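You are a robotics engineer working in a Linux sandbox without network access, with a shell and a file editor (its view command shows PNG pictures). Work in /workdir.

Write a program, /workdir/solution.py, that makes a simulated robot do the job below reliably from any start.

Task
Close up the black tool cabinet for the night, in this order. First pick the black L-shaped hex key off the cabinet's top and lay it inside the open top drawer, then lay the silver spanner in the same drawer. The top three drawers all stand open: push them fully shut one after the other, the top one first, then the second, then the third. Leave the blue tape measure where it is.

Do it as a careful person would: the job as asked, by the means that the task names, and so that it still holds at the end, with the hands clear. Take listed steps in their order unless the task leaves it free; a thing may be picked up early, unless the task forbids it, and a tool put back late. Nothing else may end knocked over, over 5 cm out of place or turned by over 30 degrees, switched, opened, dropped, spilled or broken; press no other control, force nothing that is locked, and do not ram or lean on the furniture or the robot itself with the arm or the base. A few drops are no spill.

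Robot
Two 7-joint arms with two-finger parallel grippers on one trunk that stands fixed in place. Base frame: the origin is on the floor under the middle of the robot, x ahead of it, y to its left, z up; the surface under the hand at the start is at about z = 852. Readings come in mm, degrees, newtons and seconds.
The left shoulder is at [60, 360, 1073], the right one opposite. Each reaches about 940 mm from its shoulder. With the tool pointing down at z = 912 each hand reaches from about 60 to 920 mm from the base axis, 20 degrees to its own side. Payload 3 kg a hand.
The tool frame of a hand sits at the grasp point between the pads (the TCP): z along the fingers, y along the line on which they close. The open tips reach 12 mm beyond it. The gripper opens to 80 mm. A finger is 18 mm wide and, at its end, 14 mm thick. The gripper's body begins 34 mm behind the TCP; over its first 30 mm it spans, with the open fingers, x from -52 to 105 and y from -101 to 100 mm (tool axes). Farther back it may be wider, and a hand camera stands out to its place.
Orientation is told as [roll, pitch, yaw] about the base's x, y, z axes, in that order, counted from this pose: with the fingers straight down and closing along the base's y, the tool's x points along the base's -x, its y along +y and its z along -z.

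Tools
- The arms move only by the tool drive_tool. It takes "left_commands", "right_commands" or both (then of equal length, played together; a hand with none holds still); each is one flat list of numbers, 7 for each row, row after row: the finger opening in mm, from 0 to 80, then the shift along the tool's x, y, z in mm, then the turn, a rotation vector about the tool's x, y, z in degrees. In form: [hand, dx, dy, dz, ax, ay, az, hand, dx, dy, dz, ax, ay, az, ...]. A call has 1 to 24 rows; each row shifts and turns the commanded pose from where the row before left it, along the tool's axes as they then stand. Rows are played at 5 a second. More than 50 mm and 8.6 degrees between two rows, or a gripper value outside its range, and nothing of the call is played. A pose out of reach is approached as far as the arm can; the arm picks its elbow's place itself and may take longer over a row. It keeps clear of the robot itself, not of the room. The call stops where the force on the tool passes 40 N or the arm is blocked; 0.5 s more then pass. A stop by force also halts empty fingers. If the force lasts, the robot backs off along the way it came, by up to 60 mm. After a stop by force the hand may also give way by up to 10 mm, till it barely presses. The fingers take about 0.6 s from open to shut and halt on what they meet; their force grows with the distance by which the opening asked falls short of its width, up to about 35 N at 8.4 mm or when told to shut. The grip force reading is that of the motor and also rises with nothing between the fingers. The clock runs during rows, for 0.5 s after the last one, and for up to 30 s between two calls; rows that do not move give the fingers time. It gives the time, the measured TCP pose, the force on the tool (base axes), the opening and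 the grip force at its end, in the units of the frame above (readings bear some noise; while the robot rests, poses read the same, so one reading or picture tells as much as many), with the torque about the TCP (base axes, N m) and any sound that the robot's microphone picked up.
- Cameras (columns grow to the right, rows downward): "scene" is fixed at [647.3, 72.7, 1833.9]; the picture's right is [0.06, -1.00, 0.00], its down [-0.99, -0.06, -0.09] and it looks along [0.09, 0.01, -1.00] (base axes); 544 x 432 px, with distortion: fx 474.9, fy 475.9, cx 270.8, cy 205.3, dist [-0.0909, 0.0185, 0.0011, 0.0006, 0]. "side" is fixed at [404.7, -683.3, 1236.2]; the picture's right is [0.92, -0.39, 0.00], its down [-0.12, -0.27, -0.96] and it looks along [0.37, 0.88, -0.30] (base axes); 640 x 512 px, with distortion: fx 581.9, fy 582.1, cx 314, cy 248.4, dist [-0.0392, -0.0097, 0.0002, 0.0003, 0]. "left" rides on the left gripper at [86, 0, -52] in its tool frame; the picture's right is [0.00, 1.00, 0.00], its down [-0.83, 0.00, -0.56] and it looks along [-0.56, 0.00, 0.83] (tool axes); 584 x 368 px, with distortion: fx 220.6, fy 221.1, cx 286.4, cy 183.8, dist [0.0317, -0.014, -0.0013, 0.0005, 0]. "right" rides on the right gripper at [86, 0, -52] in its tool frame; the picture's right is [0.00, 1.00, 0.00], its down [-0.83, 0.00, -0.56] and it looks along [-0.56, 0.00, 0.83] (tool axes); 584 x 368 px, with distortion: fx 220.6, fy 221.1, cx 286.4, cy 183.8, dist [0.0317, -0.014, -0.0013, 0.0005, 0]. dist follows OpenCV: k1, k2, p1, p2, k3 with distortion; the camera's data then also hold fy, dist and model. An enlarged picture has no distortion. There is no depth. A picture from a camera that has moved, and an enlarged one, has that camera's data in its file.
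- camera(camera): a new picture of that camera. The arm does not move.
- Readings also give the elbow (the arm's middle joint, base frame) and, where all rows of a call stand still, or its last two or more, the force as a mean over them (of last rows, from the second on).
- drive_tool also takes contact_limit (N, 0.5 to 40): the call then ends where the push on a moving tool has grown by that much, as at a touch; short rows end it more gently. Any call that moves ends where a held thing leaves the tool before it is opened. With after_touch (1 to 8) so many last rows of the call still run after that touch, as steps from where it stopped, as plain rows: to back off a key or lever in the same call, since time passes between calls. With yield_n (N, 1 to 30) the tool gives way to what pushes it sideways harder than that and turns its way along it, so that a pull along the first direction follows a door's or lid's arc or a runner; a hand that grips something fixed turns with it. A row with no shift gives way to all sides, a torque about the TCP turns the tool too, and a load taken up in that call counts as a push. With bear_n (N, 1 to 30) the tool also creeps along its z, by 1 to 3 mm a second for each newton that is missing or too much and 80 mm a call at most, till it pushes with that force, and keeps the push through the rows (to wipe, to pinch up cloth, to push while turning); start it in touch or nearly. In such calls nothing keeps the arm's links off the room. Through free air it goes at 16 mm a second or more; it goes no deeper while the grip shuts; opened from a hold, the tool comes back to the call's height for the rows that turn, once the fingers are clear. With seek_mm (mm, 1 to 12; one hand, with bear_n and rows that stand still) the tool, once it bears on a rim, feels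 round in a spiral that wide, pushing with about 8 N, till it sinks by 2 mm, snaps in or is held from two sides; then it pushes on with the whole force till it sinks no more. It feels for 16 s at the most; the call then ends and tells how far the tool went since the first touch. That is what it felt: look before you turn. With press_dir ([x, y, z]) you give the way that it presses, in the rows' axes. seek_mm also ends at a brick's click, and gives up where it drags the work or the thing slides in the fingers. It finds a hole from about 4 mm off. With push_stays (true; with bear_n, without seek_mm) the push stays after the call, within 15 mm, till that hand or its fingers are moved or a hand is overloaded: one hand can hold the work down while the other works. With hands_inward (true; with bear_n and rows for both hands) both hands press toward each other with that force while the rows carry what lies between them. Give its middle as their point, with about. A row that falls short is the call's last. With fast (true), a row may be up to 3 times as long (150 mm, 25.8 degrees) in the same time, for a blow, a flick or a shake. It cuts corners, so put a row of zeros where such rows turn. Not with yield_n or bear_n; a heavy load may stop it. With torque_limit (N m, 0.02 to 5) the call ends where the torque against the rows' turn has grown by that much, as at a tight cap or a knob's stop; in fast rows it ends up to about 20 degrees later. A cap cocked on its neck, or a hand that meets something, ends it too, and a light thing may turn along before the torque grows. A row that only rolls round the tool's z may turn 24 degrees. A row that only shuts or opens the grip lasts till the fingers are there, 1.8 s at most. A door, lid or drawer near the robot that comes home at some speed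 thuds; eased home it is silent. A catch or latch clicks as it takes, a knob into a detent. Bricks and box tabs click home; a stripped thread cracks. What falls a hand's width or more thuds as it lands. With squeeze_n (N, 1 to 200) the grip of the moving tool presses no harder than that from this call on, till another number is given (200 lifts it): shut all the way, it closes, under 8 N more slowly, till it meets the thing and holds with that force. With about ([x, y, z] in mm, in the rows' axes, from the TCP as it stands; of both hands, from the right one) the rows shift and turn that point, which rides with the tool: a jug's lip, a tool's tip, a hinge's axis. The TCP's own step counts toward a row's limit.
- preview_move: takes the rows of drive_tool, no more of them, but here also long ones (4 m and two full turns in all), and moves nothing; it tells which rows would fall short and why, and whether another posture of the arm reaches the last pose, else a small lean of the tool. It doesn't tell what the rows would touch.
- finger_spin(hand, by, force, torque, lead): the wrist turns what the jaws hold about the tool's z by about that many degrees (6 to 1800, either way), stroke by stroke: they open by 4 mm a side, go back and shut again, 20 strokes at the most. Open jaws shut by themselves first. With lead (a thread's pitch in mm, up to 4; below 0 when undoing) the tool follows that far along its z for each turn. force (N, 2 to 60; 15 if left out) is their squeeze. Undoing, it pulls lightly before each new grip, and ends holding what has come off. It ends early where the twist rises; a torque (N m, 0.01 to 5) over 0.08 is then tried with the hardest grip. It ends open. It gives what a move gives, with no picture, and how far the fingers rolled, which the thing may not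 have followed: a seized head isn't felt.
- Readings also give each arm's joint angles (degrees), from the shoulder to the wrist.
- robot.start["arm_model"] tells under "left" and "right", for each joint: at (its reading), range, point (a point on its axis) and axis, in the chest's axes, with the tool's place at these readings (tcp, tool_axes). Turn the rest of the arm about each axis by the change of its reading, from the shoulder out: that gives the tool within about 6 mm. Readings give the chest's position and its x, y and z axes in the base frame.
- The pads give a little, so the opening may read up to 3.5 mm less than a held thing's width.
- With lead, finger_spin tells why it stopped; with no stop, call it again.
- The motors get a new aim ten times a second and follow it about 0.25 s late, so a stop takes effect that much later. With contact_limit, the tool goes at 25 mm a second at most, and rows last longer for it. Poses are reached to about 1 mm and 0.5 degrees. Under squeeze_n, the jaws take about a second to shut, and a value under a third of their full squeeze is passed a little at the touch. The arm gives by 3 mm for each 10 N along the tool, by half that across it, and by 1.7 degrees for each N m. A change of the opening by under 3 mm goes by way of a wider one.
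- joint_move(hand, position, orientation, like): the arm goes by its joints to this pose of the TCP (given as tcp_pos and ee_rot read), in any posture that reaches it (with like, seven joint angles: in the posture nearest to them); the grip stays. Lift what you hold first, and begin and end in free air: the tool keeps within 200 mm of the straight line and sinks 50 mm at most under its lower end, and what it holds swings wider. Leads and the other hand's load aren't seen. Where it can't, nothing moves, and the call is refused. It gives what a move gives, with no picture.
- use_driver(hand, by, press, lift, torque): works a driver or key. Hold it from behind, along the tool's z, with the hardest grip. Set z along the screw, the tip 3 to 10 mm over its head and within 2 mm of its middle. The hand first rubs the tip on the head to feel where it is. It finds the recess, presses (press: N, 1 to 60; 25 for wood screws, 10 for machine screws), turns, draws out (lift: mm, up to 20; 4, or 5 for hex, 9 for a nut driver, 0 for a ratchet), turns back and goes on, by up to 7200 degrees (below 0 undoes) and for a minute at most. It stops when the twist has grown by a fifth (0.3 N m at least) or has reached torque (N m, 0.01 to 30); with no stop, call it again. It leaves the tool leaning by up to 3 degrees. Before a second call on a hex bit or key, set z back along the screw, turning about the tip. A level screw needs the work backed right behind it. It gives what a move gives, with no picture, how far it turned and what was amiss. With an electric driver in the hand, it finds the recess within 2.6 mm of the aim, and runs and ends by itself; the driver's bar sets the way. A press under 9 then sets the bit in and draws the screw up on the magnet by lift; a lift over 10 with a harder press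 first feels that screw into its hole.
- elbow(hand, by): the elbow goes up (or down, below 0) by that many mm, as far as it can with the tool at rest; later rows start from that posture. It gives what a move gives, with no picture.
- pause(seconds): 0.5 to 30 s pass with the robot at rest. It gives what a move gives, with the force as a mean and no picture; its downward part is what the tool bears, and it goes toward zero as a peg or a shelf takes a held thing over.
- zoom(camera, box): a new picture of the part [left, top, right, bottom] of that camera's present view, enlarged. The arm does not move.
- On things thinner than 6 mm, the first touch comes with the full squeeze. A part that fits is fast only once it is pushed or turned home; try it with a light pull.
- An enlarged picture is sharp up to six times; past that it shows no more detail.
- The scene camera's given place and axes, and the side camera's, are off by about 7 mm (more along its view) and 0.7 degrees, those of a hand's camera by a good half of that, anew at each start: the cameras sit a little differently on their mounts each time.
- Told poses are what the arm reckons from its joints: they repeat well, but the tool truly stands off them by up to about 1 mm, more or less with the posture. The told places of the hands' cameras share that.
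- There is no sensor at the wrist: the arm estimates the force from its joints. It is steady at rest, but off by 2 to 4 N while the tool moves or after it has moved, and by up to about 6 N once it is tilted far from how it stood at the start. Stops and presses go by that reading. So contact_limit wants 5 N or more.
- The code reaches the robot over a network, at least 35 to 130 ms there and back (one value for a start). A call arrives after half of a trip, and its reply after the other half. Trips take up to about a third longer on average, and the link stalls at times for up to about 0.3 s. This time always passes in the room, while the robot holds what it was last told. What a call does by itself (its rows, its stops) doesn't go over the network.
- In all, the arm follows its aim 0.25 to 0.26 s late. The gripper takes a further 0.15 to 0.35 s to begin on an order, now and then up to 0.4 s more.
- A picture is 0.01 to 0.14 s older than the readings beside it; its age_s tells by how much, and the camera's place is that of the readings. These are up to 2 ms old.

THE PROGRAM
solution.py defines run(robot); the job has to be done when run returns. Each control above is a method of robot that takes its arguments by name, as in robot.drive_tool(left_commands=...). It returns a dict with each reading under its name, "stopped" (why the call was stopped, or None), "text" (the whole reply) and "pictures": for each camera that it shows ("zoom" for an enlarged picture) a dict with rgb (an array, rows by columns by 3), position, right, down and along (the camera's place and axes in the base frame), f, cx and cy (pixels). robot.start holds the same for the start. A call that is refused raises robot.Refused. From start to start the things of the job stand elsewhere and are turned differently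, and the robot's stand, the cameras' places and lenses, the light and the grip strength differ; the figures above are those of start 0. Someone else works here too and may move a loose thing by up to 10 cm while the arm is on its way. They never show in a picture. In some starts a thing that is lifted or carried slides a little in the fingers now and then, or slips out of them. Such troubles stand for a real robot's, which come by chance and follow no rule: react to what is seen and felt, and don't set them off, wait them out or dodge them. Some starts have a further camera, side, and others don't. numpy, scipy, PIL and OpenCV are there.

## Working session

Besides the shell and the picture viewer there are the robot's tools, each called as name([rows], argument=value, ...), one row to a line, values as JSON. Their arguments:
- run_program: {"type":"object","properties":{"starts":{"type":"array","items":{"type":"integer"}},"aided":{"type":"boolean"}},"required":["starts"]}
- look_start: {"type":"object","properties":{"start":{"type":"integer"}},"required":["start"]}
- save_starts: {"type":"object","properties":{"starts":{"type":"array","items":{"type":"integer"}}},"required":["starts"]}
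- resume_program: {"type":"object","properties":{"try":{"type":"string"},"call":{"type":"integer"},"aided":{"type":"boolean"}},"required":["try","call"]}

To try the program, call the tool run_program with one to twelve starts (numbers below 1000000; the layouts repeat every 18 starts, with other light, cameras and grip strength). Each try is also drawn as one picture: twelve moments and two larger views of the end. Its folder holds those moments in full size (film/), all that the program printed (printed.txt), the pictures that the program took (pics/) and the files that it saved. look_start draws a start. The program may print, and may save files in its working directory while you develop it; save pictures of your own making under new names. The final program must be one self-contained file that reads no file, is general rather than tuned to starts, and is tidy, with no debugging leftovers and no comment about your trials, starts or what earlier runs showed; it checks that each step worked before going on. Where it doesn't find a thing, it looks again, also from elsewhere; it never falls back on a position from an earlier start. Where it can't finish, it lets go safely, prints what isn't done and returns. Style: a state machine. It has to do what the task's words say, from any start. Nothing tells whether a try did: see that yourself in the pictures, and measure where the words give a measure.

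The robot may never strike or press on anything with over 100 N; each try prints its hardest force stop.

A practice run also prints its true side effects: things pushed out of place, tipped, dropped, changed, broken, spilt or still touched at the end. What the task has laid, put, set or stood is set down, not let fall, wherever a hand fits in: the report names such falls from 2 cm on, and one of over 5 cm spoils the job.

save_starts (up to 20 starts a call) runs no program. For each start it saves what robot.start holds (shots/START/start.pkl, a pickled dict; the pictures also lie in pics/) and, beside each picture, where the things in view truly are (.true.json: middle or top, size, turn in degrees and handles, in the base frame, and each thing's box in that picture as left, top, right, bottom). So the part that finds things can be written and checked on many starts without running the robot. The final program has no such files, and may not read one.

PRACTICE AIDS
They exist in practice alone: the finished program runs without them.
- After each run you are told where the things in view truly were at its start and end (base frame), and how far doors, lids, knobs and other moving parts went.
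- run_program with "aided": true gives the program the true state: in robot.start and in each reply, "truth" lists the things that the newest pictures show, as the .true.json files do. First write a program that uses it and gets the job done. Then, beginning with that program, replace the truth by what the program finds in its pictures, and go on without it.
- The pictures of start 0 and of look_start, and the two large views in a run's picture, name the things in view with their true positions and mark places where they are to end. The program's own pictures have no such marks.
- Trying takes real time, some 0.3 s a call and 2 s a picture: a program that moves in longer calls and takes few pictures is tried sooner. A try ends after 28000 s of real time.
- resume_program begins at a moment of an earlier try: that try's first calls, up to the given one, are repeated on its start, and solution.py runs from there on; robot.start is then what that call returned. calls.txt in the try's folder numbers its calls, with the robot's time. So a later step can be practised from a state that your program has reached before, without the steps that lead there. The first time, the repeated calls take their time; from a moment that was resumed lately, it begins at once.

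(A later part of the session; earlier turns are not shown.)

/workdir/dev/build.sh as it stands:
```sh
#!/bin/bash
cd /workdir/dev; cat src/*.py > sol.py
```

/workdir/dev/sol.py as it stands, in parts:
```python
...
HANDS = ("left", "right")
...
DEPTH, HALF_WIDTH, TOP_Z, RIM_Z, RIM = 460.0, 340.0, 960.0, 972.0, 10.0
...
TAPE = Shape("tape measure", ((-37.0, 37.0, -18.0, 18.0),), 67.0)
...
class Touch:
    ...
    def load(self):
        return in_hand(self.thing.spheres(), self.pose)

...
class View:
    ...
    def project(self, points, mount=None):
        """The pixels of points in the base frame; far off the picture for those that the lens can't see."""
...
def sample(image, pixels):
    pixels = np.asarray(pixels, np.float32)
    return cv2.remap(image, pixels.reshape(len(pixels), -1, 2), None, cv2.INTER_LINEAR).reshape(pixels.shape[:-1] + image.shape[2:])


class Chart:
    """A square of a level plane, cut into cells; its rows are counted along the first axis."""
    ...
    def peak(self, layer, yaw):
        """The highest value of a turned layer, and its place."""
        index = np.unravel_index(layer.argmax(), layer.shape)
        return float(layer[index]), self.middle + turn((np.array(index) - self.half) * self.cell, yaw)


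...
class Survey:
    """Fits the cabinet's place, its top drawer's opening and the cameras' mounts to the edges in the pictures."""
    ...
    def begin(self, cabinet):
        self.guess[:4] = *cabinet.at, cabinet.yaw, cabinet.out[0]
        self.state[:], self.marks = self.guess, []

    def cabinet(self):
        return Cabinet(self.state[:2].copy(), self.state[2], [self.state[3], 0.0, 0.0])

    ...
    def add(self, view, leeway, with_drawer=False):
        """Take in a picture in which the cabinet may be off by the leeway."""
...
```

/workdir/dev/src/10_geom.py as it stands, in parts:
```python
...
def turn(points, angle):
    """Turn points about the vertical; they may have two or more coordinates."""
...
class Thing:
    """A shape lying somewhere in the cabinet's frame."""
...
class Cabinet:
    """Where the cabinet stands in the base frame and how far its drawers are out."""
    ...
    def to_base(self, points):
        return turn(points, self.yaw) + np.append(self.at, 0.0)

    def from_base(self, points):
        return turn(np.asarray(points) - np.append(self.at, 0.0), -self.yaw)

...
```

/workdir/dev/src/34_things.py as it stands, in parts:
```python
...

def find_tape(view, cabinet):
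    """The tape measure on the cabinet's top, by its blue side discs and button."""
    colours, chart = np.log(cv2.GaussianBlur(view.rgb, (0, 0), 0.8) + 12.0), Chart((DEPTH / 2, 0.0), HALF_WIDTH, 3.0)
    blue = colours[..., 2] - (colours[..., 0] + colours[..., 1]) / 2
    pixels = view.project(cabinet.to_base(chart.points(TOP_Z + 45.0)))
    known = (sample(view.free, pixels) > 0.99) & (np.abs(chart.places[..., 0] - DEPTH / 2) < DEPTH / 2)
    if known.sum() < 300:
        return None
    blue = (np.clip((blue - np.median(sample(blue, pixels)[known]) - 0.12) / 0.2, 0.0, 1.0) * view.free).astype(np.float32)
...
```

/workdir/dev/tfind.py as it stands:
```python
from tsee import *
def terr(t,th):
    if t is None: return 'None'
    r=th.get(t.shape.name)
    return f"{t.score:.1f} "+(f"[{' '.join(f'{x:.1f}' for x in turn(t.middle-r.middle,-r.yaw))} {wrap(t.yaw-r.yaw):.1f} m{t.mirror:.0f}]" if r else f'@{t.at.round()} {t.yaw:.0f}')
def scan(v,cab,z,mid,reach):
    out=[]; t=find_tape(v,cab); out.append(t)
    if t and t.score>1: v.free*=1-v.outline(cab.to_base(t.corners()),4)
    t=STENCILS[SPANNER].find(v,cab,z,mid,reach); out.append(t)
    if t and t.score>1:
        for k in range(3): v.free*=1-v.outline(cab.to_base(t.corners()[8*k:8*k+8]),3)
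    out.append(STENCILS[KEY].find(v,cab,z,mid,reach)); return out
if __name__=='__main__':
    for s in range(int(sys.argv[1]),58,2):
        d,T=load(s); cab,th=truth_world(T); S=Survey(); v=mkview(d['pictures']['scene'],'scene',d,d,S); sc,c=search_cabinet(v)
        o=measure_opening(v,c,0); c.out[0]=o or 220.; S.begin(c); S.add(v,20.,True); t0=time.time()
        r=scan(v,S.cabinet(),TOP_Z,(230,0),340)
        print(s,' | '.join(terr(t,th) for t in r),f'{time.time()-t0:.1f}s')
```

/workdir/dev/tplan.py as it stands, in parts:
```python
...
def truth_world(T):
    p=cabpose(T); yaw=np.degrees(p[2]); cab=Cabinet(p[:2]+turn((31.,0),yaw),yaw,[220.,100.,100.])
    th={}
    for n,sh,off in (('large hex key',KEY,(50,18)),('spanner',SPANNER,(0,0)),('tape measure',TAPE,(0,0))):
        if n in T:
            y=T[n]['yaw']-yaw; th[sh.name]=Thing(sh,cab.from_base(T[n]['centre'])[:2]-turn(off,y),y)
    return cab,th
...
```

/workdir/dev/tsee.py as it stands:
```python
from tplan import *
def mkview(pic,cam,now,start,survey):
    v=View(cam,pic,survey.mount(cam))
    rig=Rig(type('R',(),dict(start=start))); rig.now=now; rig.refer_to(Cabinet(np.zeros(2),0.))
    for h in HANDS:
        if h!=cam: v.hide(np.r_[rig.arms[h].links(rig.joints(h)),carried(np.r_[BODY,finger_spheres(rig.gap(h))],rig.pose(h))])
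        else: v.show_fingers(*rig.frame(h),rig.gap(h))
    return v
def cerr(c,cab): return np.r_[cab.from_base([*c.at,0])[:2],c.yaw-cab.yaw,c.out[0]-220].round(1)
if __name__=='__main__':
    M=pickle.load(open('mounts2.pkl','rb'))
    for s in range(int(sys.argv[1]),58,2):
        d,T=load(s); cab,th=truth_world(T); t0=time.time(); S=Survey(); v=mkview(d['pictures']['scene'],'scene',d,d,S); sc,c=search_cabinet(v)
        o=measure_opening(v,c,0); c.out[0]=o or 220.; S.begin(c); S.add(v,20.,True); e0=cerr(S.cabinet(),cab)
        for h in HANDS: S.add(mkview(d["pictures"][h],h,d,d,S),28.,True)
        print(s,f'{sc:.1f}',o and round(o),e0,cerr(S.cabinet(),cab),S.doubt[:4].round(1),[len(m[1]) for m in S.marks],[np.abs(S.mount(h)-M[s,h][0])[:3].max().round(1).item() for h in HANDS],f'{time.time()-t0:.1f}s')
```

View /workdir/dev/m1.png

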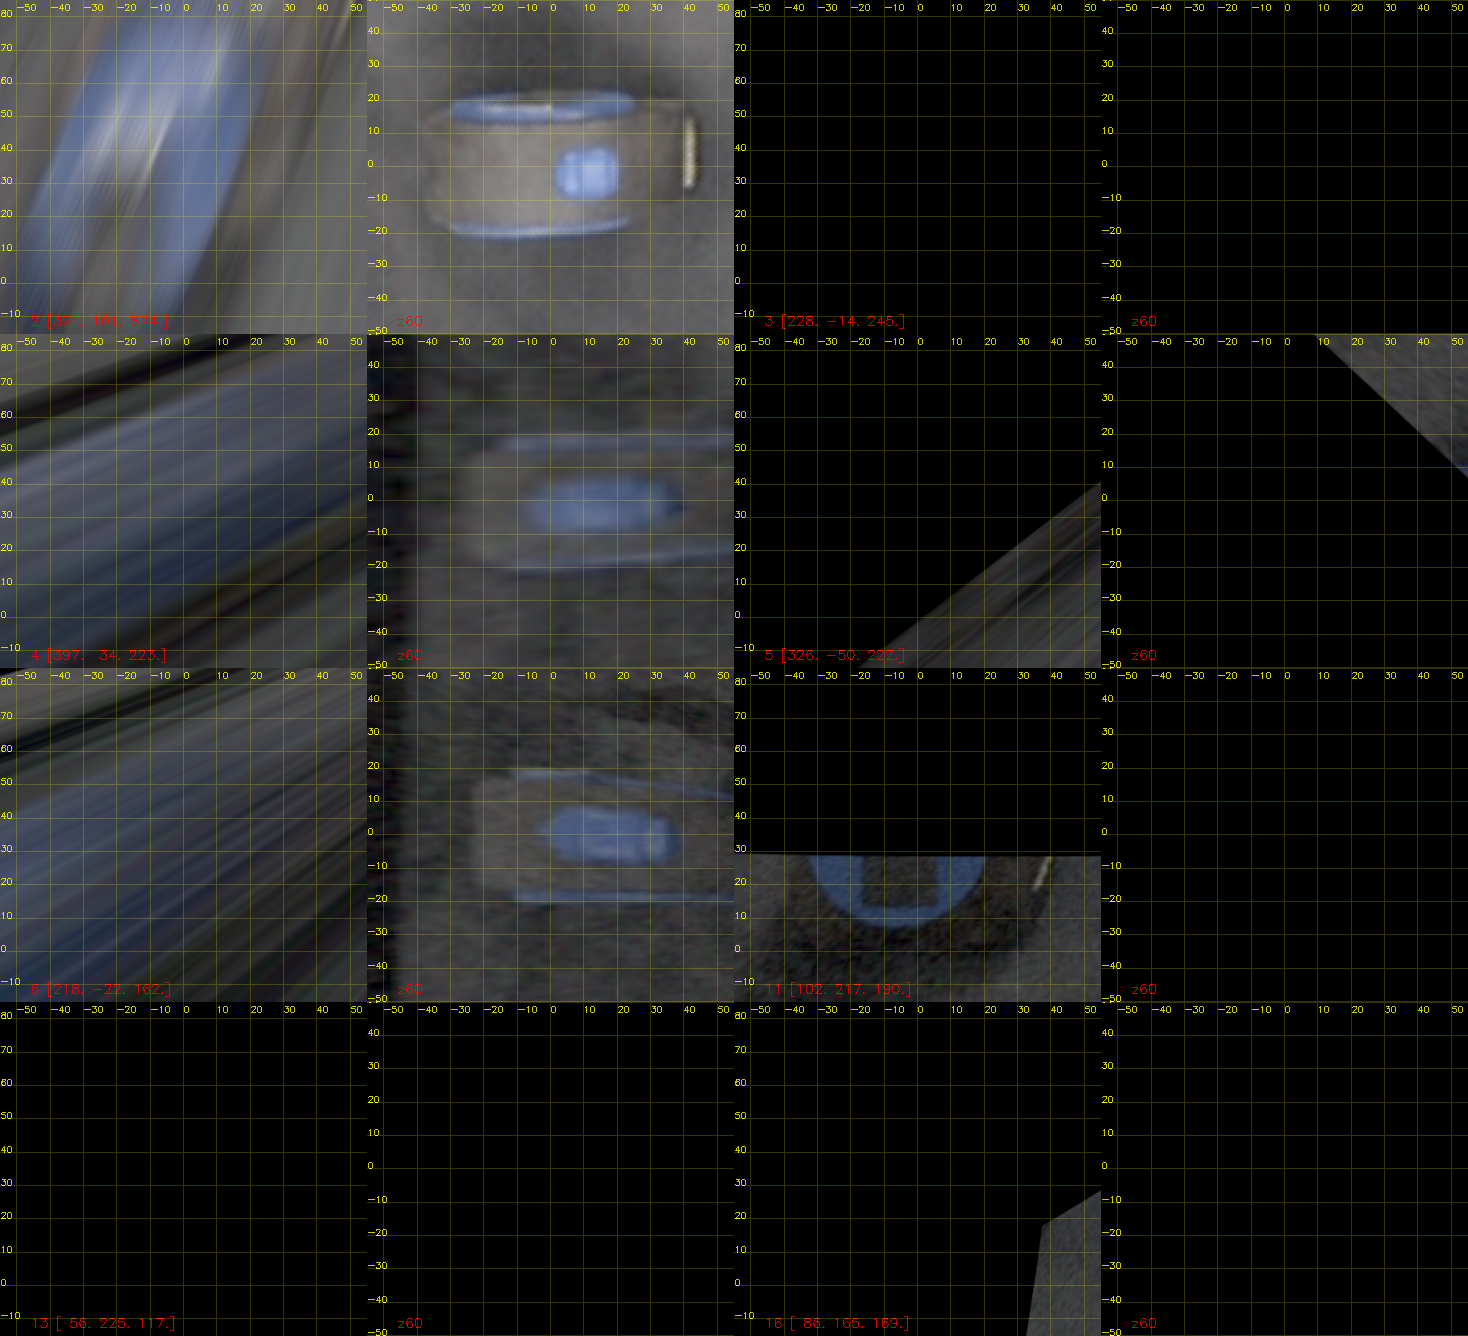

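```bash
cd /workdir/dev; python3 - <<'E'
p='src/34_things.py'; s=open(p).read()
s=s[:s.index("def find_tape")]+'''def draw_tape(chart, z, eye, tape):
    """The tape measure's blue side discs and button, as an eye sees them against a level plane."""
    def drum(*rings):
        angles = np.radians(np.arange(0.0, 360.0, 20.0))
        return [(radius * np.cos(angle) - 5.0, side * y, 33.0 + radius * np.sin(angle)) for radius, y in rings for angle in angles]

    side, image = np.sign(turn(eye[:2] - tape.at, -tape.yaw)[1]), np.zeros(chart.places.shape[:2], np.float32)
    for blue, points in ((1.0, drum((25.5, -15.0), (24.5, -18.0))), (0.0, drum((26.0, -15.0), (32.5, -10.0), (32.5, 10.0), (26.0, 15.0))),
                         (1.0, drum((25.5, 15.0), (24.5, 18.0))), (0.3, drum((14.0, 18.0))),
                         (1.0, [(x, y, height) for x, height in ((3.0, 66.0), (15.0, 66.0), (20.0, 56.0)) for y in (-7.0, 7.0)])):
        points = turn(points, tape.yaw) + (*tape.at, tape.z)
        places = eye[:2] + (points[:, :2] - eye[:2]) * (z - eye[2]) / (points[:, 2:] - eye[2])
        cells = np.round(16.0 * (places - chart.places[0, 0]) / chart.cell).astype(np.int32)
        cv2.fillConvexPoly(image, cv2.convexHull(cells[:, ::-1].copy()), blue, shift=4)
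    return cv2.GaussianBlur(image, (0, 0), 1.2)


def find_tape(view, cabinet):
    """The tape measure on the cabinet's top; a score of 1 is just credible."""
    z, eye, chart = TOP_Z + 45.0, cabinet.from_base(view.position), Chart((DEPTH / 2, 0.0), HALF_WIDTH, 3.0)
    colours = np.log(cv2.GaussianBlur(view.rgb, (0, 0), 0.8) + 12.0)
    blue = colours[..., 2] - (colours[..., 0] + colours[..., 1]) / 2
    pixels = view.project(cabinet.to_base(chart.points(z)))
    known = (sample(view.free, pixels) > 0.99) & (np.abs(chart.places[..., 0] - DEPTH / 2) < DEPTH / 2)
    if known.sum() < 300 or eye[2] < z + 60.0:
        return None
    blue = (np.clip((blue - np.median(sample(blue, pixels)[known]) - 0.12) / 0.25, 0.0, 1.0) * view.free).astype(np.float32)
    mass, at = chart.peak(cv2.blur(sample(blue, pixels) * known, (19, 19)), 0.0)
    if mass < 0.03:
        return None
    tape = Thing(TAPE, at, 0.0)
    for angles in (np.arange(0.0, 360.0, 10.0), np.arange(-20.0, 21.0, 4.0)):
        wide, close, fits = Chart(tape.at, 135.0, 1.5), Chart(tape.at, 99.0, 1.5), []
        seen = sample(blue, view.project(cabinet.to_base(wide.points(z))))
        for yaw in tape.yaw + angles:
            fit = cv2.matchTemplate(seen, draw_tape(close, z, eye, Thing(TAPE, tape.at, yaw)), cv2.TM_CCORR_NORMED)
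            shift = (np.array(np.unravel_index(fit.argmax(), fit.shape)) - wide.half + close.half) * wide.cell
            fits.append(Thing(TAPE, tape.at + shift, yaw, score=float(fit.max()) / 0.6))
        tape = max(fits, key=lambda each: each.score)
    return tape


'''
open(p,'w').write(s)
E
./build.sh
cat > ttape2.py <<'E'
from tfind import *
TT={}
for s in range(58):
    d,T=load(s); _,th=truth_world(T)
    if 'tape measure' in th: TT[s%18]=th['tape measure']
print({k:(v.at.round(),round(v.yaw)) for k,v in TT.items()})
for s in range(int(sys.argv[1]),58,2):
    d,T=load(s); cab,th=truth_world(T); S=Survey(); v=mkview(d['pictures']['scene'],'scene',d,d,S)
    if s%18 in TT: th['tape measure']=TT[s%18]
    c=Cabinet(cab.at,cab.yaw,[220,0,0]); S.begin(c); S.add(v,20.,True); t0=time.time()
    r=[find_tape(v,S.cabinet())]+[find_tape(mkview(d['pictures'][h],h,d,d,S),cab) for h in HANDS]
    print(s,' | '.join(terr(t,th) for t in r),f'{time.time()-t0:.1f}s')
E
(python3 ttape2.py 0 > /tmp/o0.txt &  python3 ttape2.py 1 > /tmp/o1.txt; wait); sort -n /tmp/o0.txt /tmp/o1.txt
```

```text
0 1.4 [10.6 1.2 4.0 m1] | None | None 0.2s
{0: (array([251., 195.]), -180), 4: (array([222.,  50.]), 180), 5: (array([251., -88.]), 180), 13: (array([251., -89.]), 180), 14: (array([251., 150.]), 180), 6: (array([313.,  51.]), -180), 10: (array([251., 197.]), 180), 12: (array([251., -97.]), 180), 16: (array([251., 152.]), 180), 2: (array([251., 132.]), 180)}
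{0: (array([251., 195.]), -180), 4: (array([222.,  50.]), 180), 5: (array([251., -88.]), 180), 13: (array([251., -89.]), 180), 14: (array([251., 150.]), 180), 6: (array([313.,  51.]), -180), 10: (array([251., 197.]), 180), 12: (array([251., -97.]), 180), 16: (array([251., 152.]), 180), 2: (array([251., 132.]), 180)}
1 1.5 @[238. -76.] 180 | None | 1.5 @[240. -82.] 180 0.2s
2 1.4 [7.5 -1.5 4.0 m1] | 1.5 [15.0 -1.5 0.0 m1] | None 0.2s
3 1.4 @[272.  51.] 184 | None | 1.3 @[278.  52.] 176 0.2s
4 1.4 [5.5 -1.0 0.0 m1] | None | None 0.2s
5 1.5 [9.1 -0.7 -4.0 m1] | None | 1.4 [7.6 5.3 -6.0 m1] 0.3s
6 1.4 [11.1 1.2 4.0 m1] | 1.5 [9.6 1.2 6.0 m1] | 0.8 [105.6 22.2 10.0 m1] 0.3s
7 1.4 @[244. 116.] 184 | None | 1.4 @[248. 104.] 174 0.2s
8 1.4 @[372.  50.] 180 | 1.5 @[377.  54.] 184 | 1.5 @[358.  42.] 184 0.4s
9 1.5 @[242. -39.] 180 | 1.1 @[236.   0.] 282 | 1.5 @[238. -44.] 180 0.3s
10 1.5 [9.0 0.5 0.0 m1] | 1.5 [-4.5 5.0 0.0 m1] | None 0.3s
11 1.5 @[275.  52.] 184 | 1.0 @[302.  45.] 346 | None 0.2s
12 1.5 [10.5 -2.5 0.0 m1] | 1.5 [1.5 5.0 0.0 m1] | 1.5 [21.0 0.5 0.0 m1] 0.3s
13 1.5 [9.0 -3.5 0.0 m1] | None | None 0.1s
14 1.5 [9.0 1.5 0.0 m1] | None | None 0.1s
15 1.5 @[244.  15.] 180 | None | None 0.1s
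16 1.4 [9.0 2.0 0.0 m1] | 1.5 [10.5 -2.5 0.0 m1] | None 0.2s
17 1.4 @[240. -12.] 180 | 1.1 @[258. -24.] 180 | 1.4 @[246.  -6.] 178 0.5s
18 1.4 [7.6 1.2 0.0 m1] | 1.5 [6.1 1.2 4.0 m1] | 1.5 [21.1 2.7 4.0 m1] 0.4s
19 1.5 @[240. -80.] 184 | None | 1.5 @[234. -82.] 180 0.2s
20 1.4 [7.5 0.0 4.0 m1] | 1.3 [-18.0 6.0 -176.0 m1] | None 0.3s
21 1.4 @[270.  50.] 184 | 1.5 @[260.  58.] 180 | None 0.2s
22 1.5 [8.5 -2.5 0.0 m1] | 1.3 [10.0 -7.0 -178.0 m1] | None 0.2s
23 1.4 [9.1 -0.7 0.0 m1] | None | 1.5 [19.6 5.3 0.0 m1] 0.2s
24 1.5 [8.1 -0.3 0.0 m1] | 1.5 [5.1 -1.8 4.0 m1] | 1.5 [-14.4 2.7 0.0 m1] 0.3s
25 1.4 @[242. 114.] 180 | None | 1.4 @[246. 122.] 174 0.3s
26 1.4 @[374.  50.] 180 | 1.5 @[388.  54.] 186 | 1.4 @[404.  46.] 180 0.4s
27 1.5 @[242. -39.] 180 | None | None 0.1s
28 1.5 [9.0 -1.0 0.0 m1] | 1.5 [1.5 3.5 0.0 m1] | None 0.3s
29 1.4 @[280.  56.] 180 | 1.4 @[292.  54.] 184 | None 0.2s
30 1.5 [7.5 -1.0 0.0 m1] | None | 1.5 [10.5 0.5 0.0 m1] 0.3s
31 1.5 [10.5 -0.5 0.0 m1] | None | 1.1 [-18.0 34.0 -146.0 m1] 0.2s
32 1.4 [10.5 0.0 0.0 m1] | None | None 0.1s
33 1.5 @[244.  14.] 180 | 1.0 @[168. 114.] 130 | 1.5 @[240.  14.] 180 0.3s
34 1.4 [7.5 0.5 0.0 m1] | 1.5 [-9.0 5.0 0.0 m1] | None 0.2s
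35 1.5 @[240. -12.] 180 | 1.5 @[240.  -9.] 180 | 1.5 @[230. -20.] 176 0.4s
36 1.4 [10.6 -1.8 0.0 m1] | 1.0 [10.6 -1.8 -6.0 m1] | 0.9 [112.6 31.2 6.0 m1] 0.3s
37 1.4 @[244. -78.] 180 | None | 1.5 @[244. -82.] 180 0.2s
38 1.5 [9.0 0.0 0.0 m1] | 1.1 [-16.5 3.0 176.0 m1] | None 0.2s
39 1.5 @[272.  52.] 180 | None | 1.4 @[272.  44.] 180 0.2s
40 1.5 [11.5 0.5 4.0 m1] | 1.5 [14.5 -7.0 0.0 m1] | None 0.2s
41 1.5 [7.6 -0.7 0.0 m1] | None | None 0.1s
42 1.4 [11.1 1.2 0.0 m1] | 1.5 [18.6 -7.8 4.0 m1] | None 0.2s
43 1.5 @[242. 114.] 184 | None | 1.5 @[246. 102.] 174 0.2s
44 1.5 @[374.  52.] 180 | 1.4 @[372.  48.] 170 | 1.4 @[389.  62.] 184 0.3s
45 1.5 @[239. -33.] 180 | None | 1.2 @[240. -46.] 4 0.2s
46 1.4 [10.5 0.5 0.0 m1] | 1.5 [3.0 -1.0 0.0 m1] | None 0.2s
47 1.5 @[275.  51.] 180 | None | None 0.1s
48 1.5 [10.5 -4.0 -4.0 m1] | None | 1.5 [7.5 8.0 0.0 m1] 0.3s
49 1.5 [9.0 -0.5 -4.0 m1] | 0.7 [33.0 -0.5 -40.0 m1] | 1.4 [-18.0 -0.5 -4.0 m1] 0.3s
50 1.5 [9.0 -3.0 0.0 m1] | 1.5 [10.5 0.0 0.0 m1] | 1.1 [15.0 -19.5 40.0 m1] 0.4s
51 1.4 @[240.  15.] 180 | None | None 0.1s
52 1.4 [9.0 0.5 0.0 m1] | 1.5 [-3.0 8.0 4.0 m1] | None 0.2s
53 1.5 @[242.  -9.] 180 | None | 1.4 @[245. -18.] 174 0.2s
54 1.5 [10.6 -0.3 -4.0 m1] | 1.0 [4.6 1.2 -10.0 m1] | 1.5 [27.1 2.7 4.0 m1] 0.3s
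55 1.5 @[244. -81.] 180 | None | 1.5 @[233. -87.] 180 0.2s
56 1.4 [7.5 0.0 0.0 m1] | 1.0 [48.0 -33.0 -20.0 m1] | None 0.2s
57 1.5 @[270.  54.] 184 | 1.0 @[272.  56.] 350 | 1.5 @[302.  58.] 176 0.3s
```

```bash
cd /workdir/dev; sed -i 's/radius \* np.cos(angle) - 5.0/radius * np.cos(angle) - 2.5/; s/((3.0, 66.0), (15.0, 66.0), (20.0, 56.0))/((13.0, 66.0), (24.0, 66.0), (29.0, 56.0))/' src/34_things.py; ./build.sh
(python3 ttape2.py 0 > /tmp/o0.txt &  python3 ttape2.py 1 > /tmp/o1.txt; wait); sort -n /tmp/o0.txt /tmp/o1.txt | grep m1
```

```text
0 1.5 [1.6 1.2 0.0 m1] | None | None 0.1s
2 1.5 [1.5 -1.5 0.0 m1] | 1.5 [6.0 0.0 0.0 m1] | None 0.2s
4 1.5 [1.0 -1.0 0.0 m1] | None | None 0.2s
5 1.6 [1.6 -0.7 0.0 m1] | None | 1.5 [3.1 5.3 -6.0 m1] 0.3s
6 1.5 [2.1 1.2 0.0 m1] | 1.5 [5.1 1.2 2.0 m1] | 0.8 [96.6 20.7 10.0 m1] 0.3s
10 1.6 [-0.0 0.5 0.0 m1] | 1.5 [-12.0 5.0 0.0 m1] | None 0.2s
12 1.5 [3.0 -2.5 0.0 m1] | 1.5 [-1.5 3.5 4.0 m1] | 1.6 [13.5 0.5 0.0 m1] 0.4s
13 1.6 [1.5 -3.5 0.0 m1] | None | None 0.1s
14 1.6 [1.5 0.0 4.0 m1] | None | None 0.1s
16 1.5 [3.0 2.0 0.0 m1] | 1.5 [1.5 -2.5 0.0 m1] | None 0.2s
18 1.5 [1.6 1.2 0.0 m1] | 1.5 [0.1 1.2 4.0 m1] | 1.5 [12.1 1.2 4.0 m1] 0.4s
20 1.5 [0.0 -0.0 0.0 m1] | 1.2 [-15.0 6.0 -176.0 m1] | None 0.2s
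22 1.5 [1.0 -2.5 4.0 m1] | 1.3 [13.0 -7.0 -178.0 m1] | None 0.2s
23 1.5 [3.1 -0.7 0.0 m1] | None | 1.6 [10.6 5.3 0.0 m1] 0.3s
24 1.6 [2.1 -0.3 0.0 m1] | 1.5 [-0.9 -0.3 0.0 m1] | 1.5 [-24.9 1.2 0.0 m1] 0.4s
28 1.5 [1.5 -1.0 0.0 m1] | 1.5 [-4.5 3.5 0.0 m1] | None 0.2s
30 1.6 [3.0 -1.0 0.0 m1] | None | 1.5 [4.5 0.5 0.0 m1] 0.2s
31 1.5 [3.0 -0.5 0.0 m1] | None | 1.1 [3.0 10.0 -174.0 m1] 0.2s
32 1.5 [3.0 0.0 0.0 m1] | None | None 0.1s
34 1.5 [1.5 0.5 0.0 m1] | 1.5 [-18.0 5.0 4.0 m1] | None 0.2s
36 1.5 [3.1 -1.8 0.0 m1] | 1.0 [6.1 -1.8 -4.0 m1] | 0.9 [103.6 29.7 10.0 m1] 0.3s
38 1.6 [0.0 -0.0 0.0 m1] | 1.1 [-15.0 3.0 176.0 m1] | None 0.3s
40 1.5 [2.5 -1.0 4.0 m1] | 1.5 [8.5 -7.0 0.0 m1] | None 0.2s
41 1.5 [3.1 -0.7 0.0 m1] | None | None 0.2s
42 1.4 [2.1 1.2 0.0 m1] | 1.5 [14.1 -6.3 0.0 m1] | None 0.3s
46 1.5 [3.0 0.5 0.0 m1] | 1.5 [-7.5 0.5 0.0 m1] | None 0.2s
48 1.6 [3.0 -4.0 0.0 m1] | None | 1.5 [-0.0 8.0 0.0 m1] 0.2s
49 1.5 [0.0 -0.5 0.0 m1] | 0.8 [27.0 7.0 -44.0 m1] | 1.5 [-24.0 -0.5 -4.0 m1] 0.3s
50 1.6 [1.5 -3.0 0.0 m1] | 1.5 [1.5 0.0 0.0 m1] | 1.0 [9.0 -27.0 44.0 m1] 0.3s
52 1.5 [1.5 0.5 0.0 m1] | 1.5 [-9.0 8.0 4.0 m1] | None 0.2s
54 1.5 [1.6 -3.3 4.0 m1] | 1.0 [-2.9 4.2 -10.0 m1] | 1.5 [19.6 2.7 4.0 m1] 0.2s
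56 1.5 [1.5 0.0 0.0 m1] | 1.0 [39.0 -30.0 -20.0 m1] | None 0.2s
```

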